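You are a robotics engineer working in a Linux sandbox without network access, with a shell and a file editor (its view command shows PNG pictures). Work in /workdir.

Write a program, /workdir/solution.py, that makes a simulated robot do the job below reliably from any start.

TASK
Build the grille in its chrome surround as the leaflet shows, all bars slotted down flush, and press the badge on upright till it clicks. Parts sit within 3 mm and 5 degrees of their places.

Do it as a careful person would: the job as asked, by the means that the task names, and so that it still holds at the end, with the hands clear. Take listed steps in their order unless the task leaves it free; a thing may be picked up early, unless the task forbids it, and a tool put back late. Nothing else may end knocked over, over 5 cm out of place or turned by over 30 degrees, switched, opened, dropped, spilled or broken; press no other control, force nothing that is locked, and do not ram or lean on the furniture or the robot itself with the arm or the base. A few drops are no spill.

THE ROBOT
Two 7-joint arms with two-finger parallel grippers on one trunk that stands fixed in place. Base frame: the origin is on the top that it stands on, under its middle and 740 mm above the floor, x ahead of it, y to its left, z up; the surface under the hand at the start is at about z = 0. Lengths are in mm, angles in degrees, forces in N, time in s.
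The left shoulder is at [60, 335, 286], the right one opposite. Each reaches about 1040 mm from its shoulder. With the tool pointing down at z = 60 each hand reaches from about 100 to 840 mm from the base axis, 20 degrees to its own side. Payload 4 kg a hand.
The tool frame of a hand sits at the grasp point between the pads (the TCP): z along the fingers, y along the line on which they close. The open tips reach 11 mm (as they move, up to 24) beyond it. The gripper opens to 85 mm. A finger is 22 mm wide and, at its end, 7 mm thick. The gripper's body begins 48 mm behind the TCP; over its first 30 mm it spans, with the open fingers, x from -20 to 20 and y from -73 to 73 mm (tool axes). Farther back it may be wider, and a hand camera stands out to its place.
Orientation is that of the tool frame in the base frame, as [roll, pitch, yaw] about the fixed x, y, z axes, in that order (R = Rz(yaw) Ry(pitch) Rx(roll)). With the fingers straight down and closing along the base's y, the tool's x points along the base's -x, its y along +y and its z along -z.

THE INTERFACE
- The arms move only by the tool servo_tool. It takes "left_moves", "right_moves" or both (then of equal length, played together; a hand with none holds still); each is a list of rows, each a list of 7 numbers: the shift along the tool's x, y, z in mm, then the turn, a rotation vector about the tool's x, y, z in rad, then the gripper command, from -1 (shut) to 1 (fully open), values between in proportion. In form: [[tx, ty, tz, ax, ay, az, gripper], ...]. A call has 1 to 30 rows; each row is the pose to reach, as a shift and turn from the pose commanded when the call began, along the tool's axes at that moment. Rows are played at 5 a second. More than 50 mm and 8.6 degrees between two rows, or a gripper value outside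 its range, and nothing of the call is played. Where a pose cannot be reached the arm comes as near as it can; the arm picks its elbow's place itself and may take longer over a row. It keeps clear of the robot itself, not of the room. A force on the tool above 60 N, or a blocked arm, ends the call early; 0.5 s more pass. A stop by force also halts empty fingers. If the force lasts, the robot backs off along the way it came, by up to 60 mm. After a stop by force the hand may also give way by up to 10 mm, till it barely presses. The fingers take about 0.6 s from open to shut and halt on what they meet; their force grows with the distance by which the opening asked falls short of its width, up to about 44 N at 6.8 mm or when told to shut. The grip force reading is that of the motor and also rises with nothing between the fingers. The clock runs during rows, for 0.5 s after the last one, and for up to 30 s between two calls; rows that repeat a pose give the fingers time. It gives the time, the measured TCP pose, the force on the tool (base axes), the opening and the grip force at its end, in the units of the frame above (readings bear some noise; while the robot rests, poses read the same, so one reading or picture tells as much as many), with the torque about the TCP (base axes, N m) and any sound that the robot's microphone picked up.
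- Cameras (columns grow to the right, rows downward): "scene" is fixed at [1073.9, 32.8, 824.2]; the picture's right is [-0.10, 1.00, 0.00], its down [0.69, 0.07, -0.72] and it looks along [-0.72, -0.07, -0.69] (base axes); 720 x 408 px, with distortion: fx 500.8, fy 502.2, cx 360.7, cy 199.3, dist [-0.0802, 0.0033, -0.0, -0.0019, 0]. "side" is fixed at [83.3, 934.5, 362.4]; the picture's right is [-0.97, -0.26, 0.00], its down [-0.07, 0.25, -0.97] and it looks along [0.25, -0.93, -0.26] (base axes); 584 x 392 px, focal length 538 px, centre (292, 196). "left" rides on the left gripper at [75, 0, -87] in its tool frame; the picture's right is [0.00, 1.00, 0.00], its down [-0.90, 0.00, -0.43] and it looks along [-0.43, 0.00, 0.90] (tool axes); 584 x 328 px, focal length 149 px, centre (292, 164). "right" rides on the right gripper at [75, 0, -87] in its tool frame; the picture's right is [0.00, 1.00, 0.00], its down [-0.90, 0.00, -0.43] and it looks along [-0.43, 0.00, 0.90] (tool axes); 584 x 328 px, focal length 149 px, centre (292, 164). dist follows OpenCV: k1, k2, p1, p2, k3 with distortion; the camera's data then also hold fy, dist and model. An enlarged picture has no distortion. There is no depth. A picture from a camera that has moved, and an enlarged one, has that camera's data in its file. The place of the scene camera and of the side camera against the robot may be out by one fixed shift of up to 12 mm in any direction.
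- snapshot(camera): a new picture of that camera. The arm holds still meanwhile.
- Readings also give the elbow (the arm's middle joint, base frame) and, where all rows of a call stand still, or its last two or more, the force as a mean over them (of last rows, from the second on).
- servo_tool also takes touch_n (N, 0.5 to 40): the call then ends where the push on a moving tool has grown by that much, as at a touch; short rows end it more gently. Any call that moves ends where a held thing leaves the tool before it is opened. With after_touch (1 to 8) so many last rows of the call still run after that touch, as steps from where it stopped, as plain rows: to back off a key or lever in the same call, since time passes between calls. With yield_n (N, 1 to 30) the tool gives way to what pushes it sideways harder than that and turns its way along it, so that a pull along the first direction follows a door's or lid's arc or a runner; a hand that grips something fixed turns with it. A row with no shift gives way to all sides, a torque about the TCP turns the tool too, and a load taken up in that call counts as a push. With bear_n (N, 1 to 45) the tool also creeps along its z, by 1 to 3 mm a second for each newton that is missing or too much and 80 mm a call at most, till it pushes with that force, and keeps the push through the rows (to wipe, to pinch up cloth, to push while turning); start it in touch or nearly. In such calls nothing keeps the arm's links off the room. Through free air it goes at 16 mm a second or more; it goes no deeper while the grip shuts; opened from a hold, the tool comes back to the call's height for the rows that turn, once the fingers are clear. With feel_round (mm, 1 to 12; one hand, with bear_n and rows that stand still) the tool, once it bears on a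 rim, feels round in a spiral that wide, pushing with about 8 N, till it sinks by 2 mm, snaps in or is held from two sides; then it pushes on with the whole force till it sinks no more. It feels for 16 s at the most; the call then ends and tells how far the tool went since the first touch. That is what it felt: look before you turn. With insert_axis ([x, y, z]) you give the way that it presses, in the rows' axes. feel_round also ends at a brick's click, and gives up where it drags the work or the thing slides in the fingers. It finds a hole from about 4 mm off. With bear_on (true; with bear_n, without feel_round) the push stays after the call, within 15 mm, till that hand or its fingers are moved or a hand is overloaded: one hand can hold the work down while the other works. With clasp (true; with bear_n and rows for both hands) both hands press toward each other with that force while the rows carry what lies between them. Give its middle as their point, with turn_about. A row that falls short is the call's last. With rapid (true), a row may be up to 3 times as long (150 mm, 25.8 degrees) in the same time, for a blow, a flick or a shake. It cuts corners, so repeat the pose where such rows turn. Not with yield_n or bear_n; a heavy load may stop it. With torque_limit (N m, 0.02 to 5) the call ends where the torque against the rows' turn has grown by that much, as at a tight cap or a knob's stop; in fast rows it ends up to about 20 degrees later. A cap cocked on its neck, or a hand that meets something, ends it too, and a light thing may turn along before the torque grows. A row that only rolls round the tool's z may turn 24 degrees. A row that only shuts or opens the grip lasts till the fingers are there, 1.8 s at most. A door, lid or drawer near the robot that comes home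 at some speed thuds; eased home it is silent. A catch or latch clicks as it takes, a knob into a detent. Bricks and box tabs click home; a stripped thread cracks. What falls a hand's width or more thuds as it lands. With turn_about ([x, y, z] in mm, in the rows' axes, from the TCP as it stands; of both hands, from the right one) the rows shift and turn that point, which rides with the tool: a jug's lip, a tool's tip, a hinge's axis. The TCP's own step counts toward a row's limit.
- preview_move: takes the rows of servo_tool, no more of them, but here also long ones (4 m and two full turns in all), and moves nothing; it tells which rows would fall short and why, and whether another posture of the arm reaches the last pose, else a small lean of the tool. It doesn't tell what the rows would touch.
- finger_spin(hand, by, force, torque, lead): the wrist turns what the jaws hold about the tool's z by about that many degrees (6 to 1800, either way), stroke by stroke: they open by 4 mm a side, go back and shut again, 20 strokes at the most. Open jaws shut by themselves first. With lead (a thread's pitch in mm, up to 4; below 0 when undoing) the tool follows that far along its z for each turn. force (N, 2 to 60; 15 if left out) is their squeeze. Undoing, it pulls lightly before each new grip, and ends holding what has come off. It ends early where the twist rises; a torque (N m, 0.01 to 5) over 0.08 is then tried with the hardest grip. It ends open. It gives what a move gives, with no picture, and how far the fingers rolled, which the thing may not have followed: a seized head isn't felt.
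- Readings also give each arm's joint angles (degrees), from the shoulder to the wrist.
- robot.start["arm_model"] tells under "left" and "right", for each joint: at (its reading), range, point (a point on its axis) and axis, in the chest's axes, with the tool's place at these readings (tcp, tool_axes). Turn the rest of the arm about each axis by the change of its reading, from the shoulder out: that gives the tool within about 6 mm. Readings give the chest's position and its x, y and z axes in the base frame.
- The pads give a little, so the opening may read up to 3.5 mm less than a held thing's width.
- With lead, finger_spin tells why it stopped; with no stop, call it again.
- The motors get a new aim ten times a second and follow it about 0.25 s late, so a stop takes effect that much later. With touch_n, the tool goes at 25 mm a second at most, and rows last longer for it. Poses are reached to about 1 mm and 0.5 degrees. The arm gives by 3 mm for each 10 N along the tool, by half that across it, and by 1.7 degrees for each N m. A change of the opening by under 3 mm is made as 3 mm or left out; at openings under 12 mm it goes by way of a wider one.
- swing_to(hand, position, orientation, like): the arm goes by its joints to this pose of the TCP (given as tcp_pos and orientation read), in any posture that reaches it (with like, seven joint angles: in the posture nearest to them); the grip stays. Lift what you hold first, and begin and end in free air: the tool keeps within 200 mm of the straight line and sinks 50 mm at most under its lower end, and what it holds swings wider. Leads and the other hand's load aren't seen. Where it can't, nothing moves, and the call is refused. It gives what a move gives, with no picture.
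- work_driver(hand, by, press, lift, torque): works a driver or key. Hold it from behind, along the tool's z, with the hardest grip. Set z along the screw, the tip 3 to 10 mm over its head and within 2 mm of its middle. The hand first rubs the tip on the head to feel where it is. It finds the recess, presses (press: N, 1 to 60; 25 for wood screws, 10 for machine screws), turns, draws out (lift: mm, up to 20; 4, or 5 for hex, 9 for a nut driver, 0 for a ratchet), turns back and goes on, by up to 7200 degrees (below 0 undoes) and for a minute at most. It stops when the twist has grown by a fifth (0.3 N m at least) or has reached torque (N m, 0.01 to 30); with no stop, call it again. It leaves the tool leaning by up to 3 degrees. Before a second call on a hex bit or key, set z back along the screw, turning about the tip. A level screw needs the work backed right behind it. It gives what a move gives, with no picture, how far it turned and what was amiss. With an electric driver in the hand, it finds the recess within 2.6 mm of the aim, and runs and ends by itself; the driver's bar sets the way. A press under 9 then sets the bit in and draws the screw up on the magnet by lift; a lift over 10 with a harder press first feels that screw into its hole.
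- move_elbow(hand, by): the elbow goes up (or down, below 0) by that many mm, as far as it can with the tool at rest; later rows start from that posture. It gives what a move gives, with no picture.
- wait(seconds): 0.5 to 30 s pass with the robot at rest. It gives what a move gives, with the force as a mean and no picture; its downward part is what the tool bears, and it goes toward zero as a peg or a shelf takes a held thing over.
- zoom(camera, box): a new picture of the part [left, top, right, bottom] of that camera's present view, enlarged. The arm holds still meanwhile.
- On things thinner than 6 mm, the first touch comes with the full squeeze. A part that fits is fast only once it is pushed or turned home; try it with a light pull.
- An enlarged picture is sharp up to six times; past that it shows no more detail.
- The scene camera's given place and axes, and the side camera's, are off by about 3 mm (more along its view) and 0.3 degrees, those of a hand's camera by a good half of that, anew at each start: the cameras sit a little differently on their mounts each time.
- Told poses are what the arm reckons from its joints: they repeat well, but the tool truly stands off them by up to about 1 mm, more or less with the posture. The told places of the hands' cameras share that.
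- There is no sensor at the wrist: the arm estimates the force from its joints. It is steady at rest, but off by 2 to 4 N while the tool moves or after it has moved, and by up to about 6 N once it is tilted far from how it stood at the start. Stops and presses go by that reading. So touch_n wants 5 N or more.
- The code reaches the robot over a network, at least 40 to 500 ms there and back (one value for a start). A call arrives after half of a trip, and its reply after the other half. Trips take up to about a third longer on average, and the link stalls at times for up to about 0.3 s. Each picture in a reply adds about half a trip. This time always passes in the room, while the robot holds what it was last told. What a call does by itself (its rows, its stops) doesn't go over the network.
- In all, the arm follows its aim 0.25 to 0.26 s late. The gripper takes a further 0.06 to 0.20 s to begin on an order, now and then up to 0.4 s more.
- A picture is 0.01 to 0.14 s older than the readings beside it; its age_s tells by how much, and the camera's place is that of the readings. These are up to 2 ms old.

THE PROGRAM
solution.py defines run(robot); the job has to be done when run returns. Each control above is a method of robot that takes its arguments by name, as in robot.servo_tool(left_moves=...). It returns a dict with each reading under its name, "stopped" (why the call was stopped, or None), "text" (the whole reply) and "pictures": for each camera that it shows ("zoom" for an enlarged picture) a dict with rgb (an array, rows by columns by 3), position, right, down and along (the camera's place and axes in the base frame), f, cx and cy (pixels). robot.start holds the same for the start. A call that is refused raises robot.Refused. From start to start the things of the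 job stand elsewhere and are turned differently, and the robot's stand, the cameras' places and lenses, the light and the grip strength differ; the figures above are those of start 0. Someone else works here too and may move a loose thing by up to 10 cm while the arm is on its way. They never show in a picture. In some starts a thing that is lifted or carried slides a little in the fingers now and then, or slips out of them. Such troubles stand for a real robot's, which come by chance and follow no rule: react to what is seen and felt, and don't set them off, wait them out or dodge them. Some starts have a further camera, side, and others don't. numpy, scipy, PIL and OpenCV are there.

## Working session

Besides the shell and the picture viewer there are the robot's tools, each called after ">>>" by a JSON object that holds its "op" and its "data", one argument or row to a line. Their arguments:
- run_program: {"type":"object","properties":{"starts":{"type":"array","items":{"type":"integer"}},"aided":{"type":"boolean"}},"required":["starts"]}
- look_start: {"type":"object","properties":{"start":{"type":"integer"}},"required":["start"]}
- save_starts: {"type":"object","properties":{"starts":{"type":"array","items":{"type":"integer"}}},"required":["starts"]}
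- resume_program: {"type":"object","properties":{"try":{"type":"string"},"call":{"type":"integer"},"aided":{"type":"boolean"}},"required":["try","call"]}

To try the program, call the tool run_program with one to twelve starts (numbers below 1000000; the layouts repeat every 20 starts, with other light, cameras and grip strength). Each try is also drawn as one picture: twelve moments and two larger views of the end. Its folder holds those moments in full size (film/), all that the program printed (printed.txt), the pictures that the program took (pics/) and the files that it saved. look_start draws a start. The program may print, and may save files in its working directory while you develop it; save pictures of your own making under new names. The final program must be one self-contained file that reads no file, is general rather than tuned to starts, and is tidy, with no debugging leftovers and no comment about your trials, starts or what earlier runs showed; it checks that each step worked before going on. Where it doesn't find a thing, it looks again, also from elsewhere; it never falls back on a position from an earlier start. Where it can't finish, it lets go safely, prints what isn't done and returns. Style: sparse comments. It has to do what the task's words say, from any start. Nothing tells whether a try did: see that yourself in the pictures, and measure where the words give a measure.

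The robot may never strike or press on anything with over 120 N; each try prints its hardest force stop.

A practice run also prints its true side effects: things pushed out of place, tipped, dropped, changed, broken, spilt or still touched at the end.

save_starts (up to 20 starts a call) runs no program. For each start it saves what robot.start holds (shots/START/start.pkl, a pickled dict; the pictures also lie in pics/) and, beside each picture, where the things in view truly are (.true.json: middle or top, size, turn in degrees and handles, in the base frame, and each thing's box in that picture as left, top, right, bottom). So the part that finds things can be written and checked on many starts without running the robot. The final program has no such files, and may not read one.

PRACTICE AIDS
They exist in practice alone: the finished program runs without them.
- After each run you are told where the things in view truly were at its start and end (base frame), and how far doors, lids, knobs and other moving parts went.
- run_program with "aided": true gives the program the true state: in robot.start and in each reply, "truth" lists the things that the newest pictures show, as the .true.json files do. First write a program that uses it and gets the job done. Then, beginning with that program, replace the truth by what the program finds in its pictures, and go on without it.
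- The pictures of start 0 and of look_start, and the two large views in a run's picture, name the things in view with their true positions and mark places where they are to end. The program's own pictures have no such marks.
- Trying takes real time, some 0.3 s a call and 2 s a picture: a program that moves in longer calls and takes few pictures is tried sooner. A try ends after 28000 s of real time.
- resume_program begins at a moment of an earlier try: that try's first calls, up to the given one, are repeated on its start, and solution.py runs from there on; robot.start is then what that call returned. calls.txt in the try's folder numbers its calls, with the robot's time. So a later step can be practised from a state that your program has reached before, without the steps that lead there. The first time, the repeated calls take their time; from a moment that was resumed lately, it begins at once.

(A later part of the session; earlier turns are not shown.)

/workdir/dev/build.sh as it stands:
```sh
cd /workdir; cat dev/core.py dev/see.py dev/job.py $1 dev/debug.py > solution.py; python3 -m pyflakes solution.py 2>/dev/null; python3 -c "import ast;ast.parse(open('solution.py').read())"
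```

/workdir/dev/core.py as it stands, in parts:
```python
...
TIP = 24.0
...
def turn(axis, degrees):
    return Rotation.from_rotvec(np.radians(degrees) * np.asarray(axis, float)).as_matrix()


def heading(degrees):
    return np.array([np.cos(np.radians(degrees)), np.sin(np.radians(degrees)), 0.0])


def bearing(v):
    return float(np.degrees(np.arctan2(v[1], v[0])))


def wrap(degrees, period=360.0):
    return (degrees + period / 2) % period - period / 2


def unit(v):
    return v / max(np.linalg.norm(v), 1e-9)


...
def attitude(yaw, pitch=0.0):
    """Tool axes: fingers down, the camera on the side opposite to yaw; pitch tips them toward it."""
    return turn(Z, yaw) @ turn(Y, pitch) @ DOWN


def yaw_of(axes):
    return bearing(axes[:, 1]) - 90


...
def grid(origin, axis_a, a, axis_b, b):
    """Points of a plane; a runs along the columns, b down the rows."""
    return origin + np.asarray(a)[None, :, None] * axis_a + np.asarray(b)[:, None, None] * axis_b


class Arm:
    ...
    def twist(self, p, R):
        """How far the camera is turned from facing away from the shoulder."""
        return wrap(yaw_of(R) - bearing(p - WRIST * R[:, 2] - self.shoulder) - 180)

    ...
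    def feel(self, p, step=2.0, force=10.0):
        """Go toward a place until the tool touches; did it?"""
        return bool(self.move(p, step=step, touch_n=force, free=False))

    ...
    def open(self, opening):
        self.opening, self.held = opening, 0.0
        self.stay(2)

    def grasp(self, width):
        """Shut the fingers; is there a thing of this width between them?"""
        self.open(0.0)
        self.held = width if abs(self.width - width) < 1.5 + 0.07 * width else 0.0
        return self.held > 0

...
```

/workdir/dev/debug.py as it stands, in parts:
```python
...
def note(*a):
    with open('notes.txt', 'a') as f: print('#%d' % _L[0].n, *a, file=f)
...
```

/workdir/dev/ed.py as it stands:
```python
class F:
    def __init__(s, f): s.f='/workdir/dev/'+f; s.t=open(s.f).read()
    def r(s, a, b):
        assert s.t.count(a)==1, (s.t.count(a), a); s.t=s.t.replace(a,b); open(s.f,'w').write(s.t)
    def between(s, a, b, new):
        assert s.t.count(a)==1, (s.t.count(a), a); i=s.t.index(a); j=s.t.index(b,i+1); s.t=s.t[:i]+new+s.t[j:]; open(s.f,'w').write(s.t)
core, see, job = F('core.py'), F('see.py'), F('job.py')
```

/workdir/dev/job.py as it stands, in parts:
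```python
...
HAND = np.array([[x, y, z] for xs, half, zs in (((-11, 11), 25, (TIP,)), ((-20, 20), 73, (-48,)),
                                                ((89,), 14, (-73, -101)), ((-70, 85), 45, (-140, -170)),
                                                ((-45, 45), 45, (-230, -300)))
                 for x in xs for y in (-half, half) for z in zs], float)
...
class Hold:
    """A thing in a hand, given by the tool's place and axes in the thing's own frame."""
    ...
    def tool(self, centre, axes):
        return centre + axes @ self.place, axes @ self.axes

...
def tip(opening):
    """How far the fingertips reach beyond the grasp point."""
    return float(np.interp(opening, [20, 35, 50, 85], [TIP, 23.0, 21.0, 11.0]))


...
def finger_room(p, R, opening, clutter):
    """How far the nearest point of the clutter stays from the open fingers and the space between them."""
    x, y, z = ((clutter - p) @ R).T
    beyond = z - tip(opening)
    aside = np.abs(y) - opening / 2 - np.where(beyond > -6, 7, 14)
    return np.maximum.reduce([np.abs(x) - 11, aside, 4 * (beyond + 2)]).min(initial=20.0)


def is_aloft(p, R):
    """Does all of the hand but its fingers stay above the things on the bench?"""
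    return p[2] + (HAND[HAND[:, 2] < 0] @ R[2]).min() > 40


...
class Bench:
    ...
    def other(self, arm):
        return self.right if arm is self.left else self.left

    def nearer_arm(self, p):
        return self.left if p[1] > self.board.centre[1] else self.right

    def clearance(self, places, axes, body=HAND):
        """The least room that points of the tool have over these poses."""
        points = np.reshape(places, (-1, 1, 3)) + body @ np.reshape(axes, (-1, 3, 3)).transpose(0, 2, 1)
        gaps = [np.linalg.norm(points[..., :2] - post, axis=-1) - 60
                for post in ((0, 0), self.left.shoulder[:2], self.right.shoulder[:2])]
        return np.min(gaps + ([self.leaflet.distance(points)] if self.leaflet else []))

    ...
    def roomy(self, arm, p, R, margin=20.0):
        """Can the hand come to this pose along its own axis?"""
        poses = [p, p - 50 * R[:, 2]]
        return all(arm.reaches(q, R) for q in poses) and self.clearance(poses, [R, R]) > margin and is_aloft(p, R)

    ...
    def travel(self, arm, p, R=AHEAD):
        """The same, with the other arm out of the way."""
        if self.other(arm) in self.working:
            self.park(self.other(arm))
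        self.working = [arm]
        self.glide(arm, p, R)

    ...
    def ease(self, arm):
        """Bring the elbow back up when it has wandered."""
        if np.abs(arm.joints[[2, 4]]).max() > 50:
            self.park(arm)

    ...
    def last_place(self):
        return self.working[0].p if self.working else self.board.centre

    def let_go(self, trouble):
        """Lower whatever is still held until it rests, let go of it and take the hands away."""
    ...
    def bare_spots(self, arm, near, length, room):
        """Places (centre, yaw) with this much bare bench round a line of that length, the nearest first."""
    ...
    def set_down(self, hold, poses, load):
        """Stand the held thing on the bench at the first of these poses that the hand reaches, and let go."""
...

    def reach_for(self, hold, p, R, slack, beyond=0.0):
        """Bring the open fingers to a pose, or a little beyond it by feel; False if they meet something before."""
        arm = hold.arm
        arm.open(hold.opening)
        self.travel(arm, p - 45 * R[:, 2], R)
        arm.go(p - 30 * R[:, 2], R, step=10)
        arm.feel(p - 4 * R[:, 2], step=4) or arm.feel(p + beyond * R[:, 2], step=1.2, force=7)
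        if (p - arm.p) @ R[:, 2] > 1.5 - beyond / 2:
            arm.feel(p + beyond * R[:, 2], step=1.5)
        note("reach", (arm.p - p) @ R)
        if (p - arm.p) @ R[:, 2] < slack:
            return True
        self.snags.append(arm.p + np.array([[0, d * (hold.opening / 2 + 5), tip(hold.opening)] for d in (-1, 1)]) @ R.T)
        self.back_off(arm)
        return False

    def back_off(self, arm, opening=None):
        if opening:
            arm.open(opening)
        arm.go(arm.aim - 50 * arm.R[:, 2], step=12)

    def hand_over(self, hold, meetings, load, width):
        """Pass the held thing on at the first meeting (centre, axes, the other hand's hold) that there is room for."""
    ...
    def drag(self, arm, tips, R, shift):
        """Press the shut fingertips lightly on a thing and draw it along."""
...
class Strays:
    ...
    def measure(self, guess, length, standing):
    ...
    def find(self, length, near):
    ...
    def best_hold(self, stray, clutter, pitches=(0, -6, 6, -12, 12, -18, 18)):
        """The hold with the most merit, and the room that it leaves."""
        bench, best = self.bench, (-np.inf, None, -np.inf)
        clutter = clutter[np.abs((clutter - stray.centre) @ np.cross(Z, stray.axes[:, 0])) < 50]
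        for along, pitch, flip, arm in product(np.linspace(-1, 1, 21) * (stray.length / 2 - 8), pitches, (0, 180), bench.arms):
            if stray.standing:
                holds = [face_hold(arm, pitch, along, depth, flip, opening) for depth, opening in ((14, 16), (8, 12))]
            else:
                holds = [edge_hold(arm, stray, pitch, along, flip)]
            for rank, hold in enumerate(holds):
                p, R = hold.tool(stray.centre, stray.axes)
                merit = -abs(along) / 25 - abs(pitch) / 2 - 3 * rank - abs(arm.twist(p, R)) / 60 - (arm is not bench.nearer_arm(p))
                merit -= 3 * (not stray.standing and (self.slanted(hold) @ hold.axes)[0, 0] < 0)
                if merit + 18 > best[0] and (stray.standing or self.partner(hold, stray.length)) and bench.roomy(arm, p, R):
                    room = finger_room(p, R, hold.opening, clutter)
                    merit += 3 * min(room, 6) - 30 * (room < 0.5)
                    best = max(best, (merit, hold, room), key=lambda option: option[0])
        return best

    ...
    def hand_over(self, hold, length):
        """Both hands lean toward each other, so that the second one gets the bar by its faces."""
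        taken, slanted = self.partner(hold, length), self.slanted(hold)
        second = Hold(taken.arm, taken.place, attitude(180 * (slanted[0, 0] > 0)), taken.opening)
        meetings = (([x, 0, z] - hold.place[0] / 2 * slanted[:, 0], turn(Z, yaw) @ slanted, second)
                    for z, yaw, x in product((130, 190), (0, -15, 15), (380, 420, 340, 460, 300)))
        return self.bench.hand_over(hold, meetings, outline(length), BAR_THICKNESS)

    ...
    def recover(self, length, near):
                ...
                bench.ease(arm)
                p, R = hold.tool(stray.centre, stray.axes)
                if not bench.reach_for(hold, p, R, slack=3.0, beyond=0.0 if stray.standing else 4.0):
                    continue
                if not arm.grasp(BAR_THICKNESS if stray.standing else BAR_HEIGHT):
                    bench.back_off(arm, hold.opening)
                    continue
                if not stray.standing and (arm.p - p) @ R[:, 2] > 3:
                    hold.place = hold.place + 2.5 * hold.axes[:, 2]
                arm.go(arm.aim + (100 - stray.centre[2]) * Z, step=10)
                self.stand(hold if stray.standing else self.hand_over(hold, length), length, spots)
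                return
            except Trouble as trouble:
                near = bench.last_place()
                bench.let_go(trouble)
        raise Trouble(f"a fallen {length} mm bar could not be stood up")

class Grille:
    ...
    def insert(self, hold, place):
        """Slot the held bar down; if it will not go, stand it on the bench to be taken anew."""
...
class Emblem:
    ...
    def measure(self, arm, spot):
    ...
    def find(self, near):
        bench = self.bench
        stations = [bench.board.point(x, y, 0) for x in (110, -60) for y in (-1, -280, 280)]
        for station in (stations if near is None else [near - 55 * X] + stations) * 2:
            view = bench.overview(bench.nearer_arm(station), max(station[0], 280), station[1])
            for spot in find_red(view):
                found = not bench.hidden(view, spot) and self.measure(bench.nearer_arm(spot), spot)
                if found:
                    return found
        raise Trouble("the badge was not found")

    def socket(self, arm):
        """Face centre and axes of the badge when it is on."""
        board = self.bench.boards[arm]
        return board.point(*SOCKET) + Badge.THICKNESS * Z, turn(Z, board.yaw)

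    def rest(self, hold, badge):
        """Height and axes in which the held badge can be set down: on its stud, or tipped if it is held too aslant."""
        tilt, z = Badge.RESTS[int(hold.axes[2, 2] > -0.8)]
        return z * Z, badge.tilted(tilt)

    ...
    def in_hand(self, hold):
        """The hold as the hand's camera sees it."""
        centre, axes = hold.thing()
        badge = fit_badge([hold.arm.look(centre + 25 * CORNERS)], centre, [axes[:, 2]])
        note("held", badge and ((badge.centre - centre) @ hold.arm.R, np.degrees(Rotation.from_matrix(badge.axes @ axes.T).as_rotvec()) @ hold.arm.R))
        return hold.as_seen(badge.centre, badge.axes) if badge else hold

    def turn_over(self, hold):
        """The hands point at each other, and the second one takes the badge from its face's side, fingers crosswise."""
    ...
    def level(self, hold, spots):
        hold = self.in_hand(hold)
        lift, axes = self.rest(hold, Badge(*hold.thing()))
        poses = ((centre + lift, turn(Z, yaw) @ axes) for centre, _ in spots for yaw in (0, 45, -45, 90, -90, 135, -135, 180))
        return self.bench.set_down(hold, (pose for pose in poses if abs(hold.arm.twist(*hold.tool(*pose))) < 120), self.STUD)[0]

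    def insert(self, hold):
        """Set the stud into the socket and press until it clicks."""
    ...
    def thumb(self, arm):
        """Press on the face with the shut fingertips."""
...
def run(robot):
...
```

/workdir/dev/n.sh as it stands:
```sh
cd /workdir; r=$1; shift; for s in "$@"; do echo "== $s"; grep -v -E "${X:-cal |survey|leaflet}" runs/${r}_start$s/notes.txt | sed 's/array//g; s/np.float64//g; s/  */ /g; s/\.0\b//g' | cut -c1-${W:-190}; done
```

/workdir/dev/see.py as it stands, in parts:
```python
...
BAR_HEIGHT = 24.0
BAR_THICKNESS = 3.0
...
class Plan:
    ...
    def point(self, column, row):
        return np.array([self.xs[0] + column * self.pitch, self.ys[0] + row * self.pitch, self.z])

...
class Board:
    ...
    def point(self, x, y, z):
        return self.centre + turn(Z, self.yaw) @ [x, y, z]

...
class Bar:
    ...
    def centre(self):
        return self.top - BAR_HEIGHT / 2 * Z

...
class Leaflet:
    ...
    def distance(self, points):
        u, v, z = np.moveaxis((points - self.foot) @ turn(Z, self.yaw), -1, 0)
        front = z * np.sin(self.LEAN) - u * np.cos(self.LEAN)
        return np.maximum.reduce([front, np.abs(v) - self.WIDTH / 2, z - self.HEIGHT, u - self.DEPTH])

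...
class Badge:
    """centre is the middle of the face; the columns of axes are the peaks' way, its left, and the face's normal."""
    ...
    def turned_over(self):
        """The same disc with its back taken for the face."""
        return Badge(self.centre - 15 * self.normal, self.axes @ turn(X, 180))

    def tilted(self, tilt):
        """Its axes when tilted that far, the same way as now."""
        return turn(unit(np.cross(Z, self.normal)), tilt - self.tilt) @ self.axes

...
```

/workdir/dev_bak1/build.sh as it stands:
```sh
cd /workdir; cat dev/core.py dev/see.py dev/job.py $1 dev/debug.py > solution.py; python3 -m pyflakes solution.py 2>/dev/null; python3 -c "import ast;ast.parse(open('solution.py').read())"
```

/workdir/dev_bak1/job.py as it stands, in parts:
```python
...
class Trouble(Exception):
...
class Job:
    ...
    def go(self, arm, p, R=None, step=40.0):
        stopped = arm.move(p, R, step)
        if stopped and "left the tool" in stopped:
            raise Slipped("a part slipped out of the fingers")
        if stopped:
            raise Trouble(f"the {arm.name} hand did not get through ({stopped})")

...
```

>>> {"op": "run_program", "data": {
  "starts": [6,9,17],
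  "aided": true
}}

```text
start 6: the program ran to its end; ended at 275 s after 142 calls; force stops 0; side effects: none; picture: runs/021_start6/film.png
truly, at the start (base frame, mm): long grille bar middle [297.0, -389.0, 20.0], turned 12.0 degrees; long grille bar middle [304.0, -422.0, 20.0], turned 12.0 degrees; long grille bar middle [311.0, -454.0, 20.0], turned 12.0 degrees; long grille bar middle [318.0, -486.0, 20.0], turned 12.0 degrees; grille cross bar middle [233.0, 350.0, 20.0], turned 24.0 degrees; grille cross bar middle [247.0, 319.0, 20.0], turned 24.0 degrees; grille cross bar middle [260.0, 289.0, 20.0], turned 24.0 degrees; grille cross bar middle [274.0, 259.0, 20.0], turned 24.0 degrees; grille cross bar middle [459.0, 354.0, 20.0], turned -15.0 degrees; grille cross bar middle [450.0, 322.0, 20.0], turned -15.0 degrees; grille cross bar middle [442.0, 291.0, 20.0], turned -15.0 degrees; grille cross bar middle [434.0, 259.0, 20.0], turned -15.0 degrees; grille badge middle [459.0, -109.0, 10.0], turned 40.0 degrees; drilled block middle [505.0, -220.0, 9.0], turned -90.0 degrees; slotted block middle [446.0, 307.0, 9.0], turned -15.0 degrees; grille leaflet middle [653.0, -110.0, 133.0], turned -89.0 degrees
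truly, at the end (base frame, mm): long grille bar middle [297.0, -389.0, 20.0], turned 12.0 degrees; long grille bar middle [304.0, -422.0, 20.0], turned 12.0 degrees; long grille bar middle [311.0, -454.0, 20.0], turned 12.0 degrees; long grille bar middle [318.0, -486.0, 20.0], turned 12.0 degrees; grille cross bar middle [233.0, 350.0, 20.0], turned 24.0 degrees; grille cross bar middle [247.0, 319.0, 20.0], turned 24.0 degrees; grille cross bar middle [260.0, 289.0, 20.0], turned 24.0 degrees; grille cross bar middle [274.0, 259.0, 20.0], turned 24.0 degrees; grille cross bar middle [459.0, 354.0, 20.0], turned -15.0 degrees; grille cross bar middle [450.0, 322.0, 20.0], turned -15.0 degrees; grille cross bar middle [442.0, 291.0, 20.0], turned -15.0 degrees; grille cross bar middle [434.0, 259.0, 20.0], turned -15.0 degrees; grille badge middle [552.0, -250.0, 15.0], turned -1.0 degrees; slotted block middle [253.0, 304.0, 9.0], turned 24.0 degrees; slotted block middle [308.0, -438.0, 9.0], turned 12.0 degrees; slotted block middle [446.0, 307.0, 9.0], turned -15.0 degrees
Trouble: injected
FAILED the badge was not found

start 9: the program ran to its end; ended at 378 s after 194 calls; force stops 0; side effects: none; picture: runs/021_start9/film.png
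truly, at the start (base frame, mm): long grille bar middle [381.0, -368.0, 20.0], turned 15.0 degrees; long grille bar middle [390.0, -400.0, 20.0], turned 15.0 degrees; long grille bar middle [398.0, -432.0, 20.0], turned 15.0 degrees; long grille bar middle [406.0, -464.0, 20.0], turned 15.0 degrees; grille cross bar middle [275.0, 323.0, 20.0], turned -6.0 degrees; grille cross bar middle [271.0, 290.0, 20.0], turned -6.0 degrees; grille cross bar middle [268.0, 257.0, 20.0], turned -6.0 degrees; grille cross bar middle [264.0, 224.0, 20.0], turned -6.0 degrees; grille cross bar middle [441.0, 348.0, 20.0], turned 31.0 degrees; grille cross bar middle [458.0, 319.0, 20.0], turned 31.0 degrees; grille cross bar middle [475.0, 291.0, 20.0], turned 31.0 degrees; grille cross bar middle [492.0, 263.0, 20.0], turned 31.0 degrees; grille badge middle [318.0, -291.0, 10.0], turned 27.0 degrees; drilled block middle [455.0, -220.0, 9.0], turned -90.0 degrees; slotted block middle [394.0, -416.0, 9.0], turned 15.0 degrees; grille leaflet middle [599.0, -37.0, 133.0], turned -91.0 degrees
truly, at the end (base frame, mm): long grille bar middle [381.0, -368.0, 20.0], turned 15.0 degrees; long grille bar middle [390.0, -400.0, 20.0], turned 15.0 degrees; long grille bar middle [398.0, -432.0, 20.0], turned 15.0 degrees; long grille bar middle [406.0, -464.0, 20.0], turned 15.0 degrees; grille cross bar middle [275.0, 323.0, 20.0], turned -6.0 degrees; grille cross bar middle [271.0, 290.0, 20.0], turned -6.0 degrees; grille cross bar middle [268.0, 257.0, 20.0], turned -6.0 degrees; grille cross bar middle [264.0, 224.0, 20.0], turned -6.0 degrees; grille cross bar middle [441.0, 348.0, 20.0], turned 31.0 degrees; grille cross bar middle [458.0, 319.0, 20.0], turned 31.0 degrees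; grille cross bar middle [475.0, 291.0, 20.0], turned 31.0 degrees; grille cross bar middle [492.0, 263.0, 20.0], turned 31.0 degrees; grille badge middle [356.0, 390.0, 11.0], turned -36.0 degrees; slotted block middle [467.0, 305.0, 9.0], turned 31.0 degrees; slotted block middle [270.0, 273.0, 9.0], turned -6.0 degrees; slotted block middle [394.0, -416.0, 9.0], turned 15.0 degrees
Trouble: injected
FAILED the left hand did not get through (the arm fell short)

start 17: the program ran to its end; ended at 576 s after 324 calls; force stops 0; side effects: none; picture: runs/021_start17/film.png
truly, at the start (base frame, mm): long grille bar middle [311.0, -431.0, 20.0], turned -10.0 degrees; long grille bar middle [305.0, -463.0, 20.0], turned -10.0 degrees; long grille bar middle [299.0, -496.0, 20.0], turned -10.0 degrees; long grille bar middle [293.0, -528.0, 20.0], turned -10.0 degrees; grille cross bar middle [258.0, 289.0, 20.0], turned 31.0 degrees; grille cross bar middle [275.0, 261.0, 20.0], turned 31.0 degrees; grille cross bar middle [292.0, 233.0, 20.0], turned 31.0 degrees; grille cross bar middle [309.0, 204.0, 20.0], turned 31.0 degrees; grille cross bar middle [482.0, 335.0, 20.0], turned -15.0 degrees; grille cross bar middle [473.0, 303.0, 20.0], turned -15.0 degrees; grille cross bar middle [464.0, 271.0, 20.0], turned -15.0 degrees; grille cross bar middle [456.0, 239.0, 20.0], turned -15.0 degrees; grille badge middle [457.0, -286.0, 10.0], turned -133.0 degrees; grille leaflet middle [650.0, -143.0, 133.0], turned -92.0 degrees; drilled block middle [505.0, -270.0, 9.0], turned -90.0 degrees; slotted block middle [302.0, -480.0, 9.0], turned -10.0 degrees
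truly, at the end (base frame, mm): long grille bar middle [311.0, -431.0, 20.0], turned -10.0 degrees; long grille bar middle [305.0, -463.0, 20.0], turned -10.0 degrees; long grille bar middle [299.0, -496.0, 20.0], turned -10.0 degrees; long grille bar middle [293.0, -528.0, 20.0], turned -10.0 degrees; grille cross bar middle [258.0, 289.0, 20.0], turned 31.0 degrees; grille cross bar middle [275.0, 261.0, 20.0], turned 31.0 degrees; grille cross bar middle [292.0, 233.0, 20.0], turned 31.0 degrees; grille cross bar middle [309.0, 204.0, 20.0], turned 31.0 degrees; grille cross bar middle [482.0, 335.0, 20.0], turned -15.0 degrees; grille cross bar middle [473.0, 303.0, 20.0], turned -15.0 degrees; grille cross bar middle [464.0, 271.0, 20.0], turned -15.0 degrees; grille cross bar middle [456.0, 239.0, 20.0], turned -15.0 degrees; grille badge middle [522.0, -37.0, 10.0], turned -114.0 degrees; grille leaflet middle [671.0, -141.0, 133.0], turned -95.0 degrees; drilled block middle [502.0, -267.0, 9.0], turned -91.0 degrees; slotted block middle [469.0, 287.0, 9.0], turned -15.0 degrees
Trouble: injected
FAILED the badge would not go on
```

```bash
cd /workdir; X="cal |survey|leaflet|press|held|TROUBLE inj" W=150 sh dev/n.sh 021 6 9 17
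```

```text
== 6
#68 badge (([ 464.53, -109.06, 20.3 ]), 38.4, 116.9, -2) [([459, -109, 10], 130, 39)]
#68 hold ('right', ([3.39, 4.91, 9.48]), -182, False)
#77 reach [ 0.17 0.11 -0.45]
#84 set down True [ 484.38 -328.98 23. ] [-0.24 0.31 0.05] [0.5 0.9 2.4]
#97 badge (([ 484.25, -327.55, 23.45]), 0.2, 168.3, -150) [([485, -328, 11], 168, 0)]
#97 hold ('right', ([-0. , -0. , 10.5]), -260, True)
#103 reach [-0.76 0.53 0.5 ]
#107 DROPPED 1 [ 413. -153. 122.]
== 9
#73 badge (([ 315.19, -297.92, 21.82]), 38.9, 130, -91) [([318, -291, 10], 117, 39)]
#73 hold ('right', ([ 2.52, -1.68, 10.24]), 89, False)
#82 reach [0.28 0.39 0.17]
#89 set down True [ 394.59 -538.67 23. ] [ 0.04 -0.28 -0.71] [-1.1 -1.2 2.2]
#102 badge (([ 394.64, -540.5 , 23.59]), 2.4, 122.9, -86) [([396, -542, 11], 123, 0)]
#102 hold ('right', ([-0. , 0. , 10.5]), 70, True)
#108 reach [-0.11 0.29 -0.3 ]
#112 DROPPED 1 [ 386. -170. 123.]
#123 badge (([ 477.3 , -166.12, 1.39]), 177.9, -19.6, 160) [([480, -166, 11], 156, 180)]
#123 hold None
#130 drag [ 477.3 -166.12 0. ] [-6.47 24.15 0. ] [-4.6 23.62 19.7 ] [-0.5 -2.4 7.6]
#141 badge (([ 470.91, -142.26, 0.79]), 179, -30.4, 150) [([474, -142, 11], 156, 180)]
#141 hold None
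#148 drag [ 470.9 -142.26 0. ] [-21.65 12.5 0. ] [-20.8 12.96 19.7 ] [ 0.5 -0.8 7.1]
#159 badge (([ 448.39, -129.95, 0.73]), 179.5, 14.4, -166) [([451, -129, 11], 156, 180)]
#159 hold ('right', ([ -0. , 0. , -25.5]), -150, False)
#171 reach [ 0.48 -0.58 0.3 ]
#181 meet [414.47 0. 150. ] False [ 0.06 -0.36 0.2 ] [ -5. 66. -8. 119. -88. 83. -131.] [-12. 67. -14. 120. -85. 76. 140.]
#191 set down True [355.76 389.74 23. ] [ 0.09 -0.2 0.15] [0.4 0.8 0.8]
== 17
#68 badge (([ 461.1 , -280.99, 20.52]), 37.8, -40.9, 51) [([457, -286, 10], -43, 38)]
#68 hold ('right', ([ 0.63, -14.37, 10.45]), -129, False)
#78 reach [ 0.65 0.57 -1.75]
#85 set down True [ 460.55 -382.18 20.8 ] [ 0.63 -0.08 0.2 ] [-1.2 -1.3 0.9]
#97 badge (([ 462.02, -383.79, 20.55]), 38.3, -43, 38) [([456, -388, 10], -38, 39)]
#97 hold ('right', ([-1.17, -5.85, 9.48]), -142, False)
#106 reach [0.17 0.68 0.29]
#113 set down True [ 512.15 -434.68 23. ] [ 0.25 -0.53 0.09] [-0.3 -2.9 -1.4]
#125 badge (([ 512.94, -434.21, 23.21]), 0.5, -40.3, -177) [([513, -434, 11], -41, 0)]
#125 hold ('right', ([-0. , -0. , 10.5]), -190, True)
#131 reach [ 0.11 0.28 -0.4 ]
#135 DROPPED 1 [ 439. -135. 123.]
#146 badge (([ 537.85, -106.26, 20.47]), 37.7, -17.6, -157) [([544, -104, 10], -5, 38)]
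#146 hold None
#152 drag [ 537.85 -106.25 20.8 ] [ 0. 25. 0.] [ 1.25 0.25 -4.8 ] [-0.7 -2.3 5.3]
#165 badge (([540.28, -97.81, 19.99]), 37.9, -2.4, -101) [([541, -92, 10], 3, 39)]
#165 hold None
#173 drag [540.28 -97.79 20.8 ] [ 6.47 24.15 0. ] [ 6.62 23.79 -2.3 ] [-1. 0.1 1.4]
#184 badge (([548.59, -70.32, 20.21]), 38, -10, -91) [([548, -64, 10], -15, 39)]
#184 hold None
#192 drag [548.6 -70.32 20.8 ] [-24.15 6.47 0. ] [-24.5 7.02 -3.4 ] [0.9 0.5 0. ]
#203 badge (([530.07, -57.33, 20.34]), 38.1, -6.4, -88) [([529, -51, 10], -12, 39)]
#203 hold None
#211 drag [530.07 -57.32 20.8 ] [25. 0. 0.] [24.93 0.02 -2.9 ] [-1.4 -1.6 1.7]
#222 badge (([537.74, -51.17, 20.02]), 38.2, -5.9, -68) [([535, -45, 10], -19, 39)]
#222 hold None
#230 drag [537.76 -51.17 20.8 ] [25. 0. 0.] [25.44 -0.43 -0.7 ] [-1.7 0.6 0.6]
#241 badge (([541.97, -47.9 , 20.22]), 38.4, -12.3, -52) [([538, -43, 10], -25, 39)]
#241 hold None
#249 drag [541.97 -47.89 20.8 ] [25. 0. 0.] [25.63 0.19 1.1 ] [-1.9 -0.3 3. ]
#260 badge (([541.13, -49.01, 20.33]), 38.4, -14.8, -55) [([537, -44, 10], -28, 39)]
#260 hold None
#268 drag [541.12 -48.99 20.8 ] [25. 0. 0.] [25.28 -0.21 0.4 ] [0.3 0.9 1.1]
#279 badge (([541.02, -49.13, 19.97]), 38.3, -14.8, -55) [([537, -44, 10], -28, 39)]
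#279 hold None
#287 drag [541.03 -49.12 20.8 ] [25. 0. 0.] [25.27 -0.48 0.4 ] [0.9 0.5 1.1]
#298 badge (([544.53, -46.07, 20.42]), 38.5, -23.1, -37) [([539, -42, 10], -29, 39)]
#298 hold None
#304 drag [544.54 -46.07 20.8 ] [25. 0. 0.] [ 1.66 0.17 -5.9 ] [2.7 0.9 5.2]
#315 badge (([526.87, -41.73, 19.88]), 38.3, -11.3, -51) [([522, -37, 10], -24, 39)]
#315 hold None
#323 drag [526.88 -41.72 20.8 ] [25. 0. 0.] [24.92 0.32 0.2 ] [-0.9 0.8 -0.3]
```

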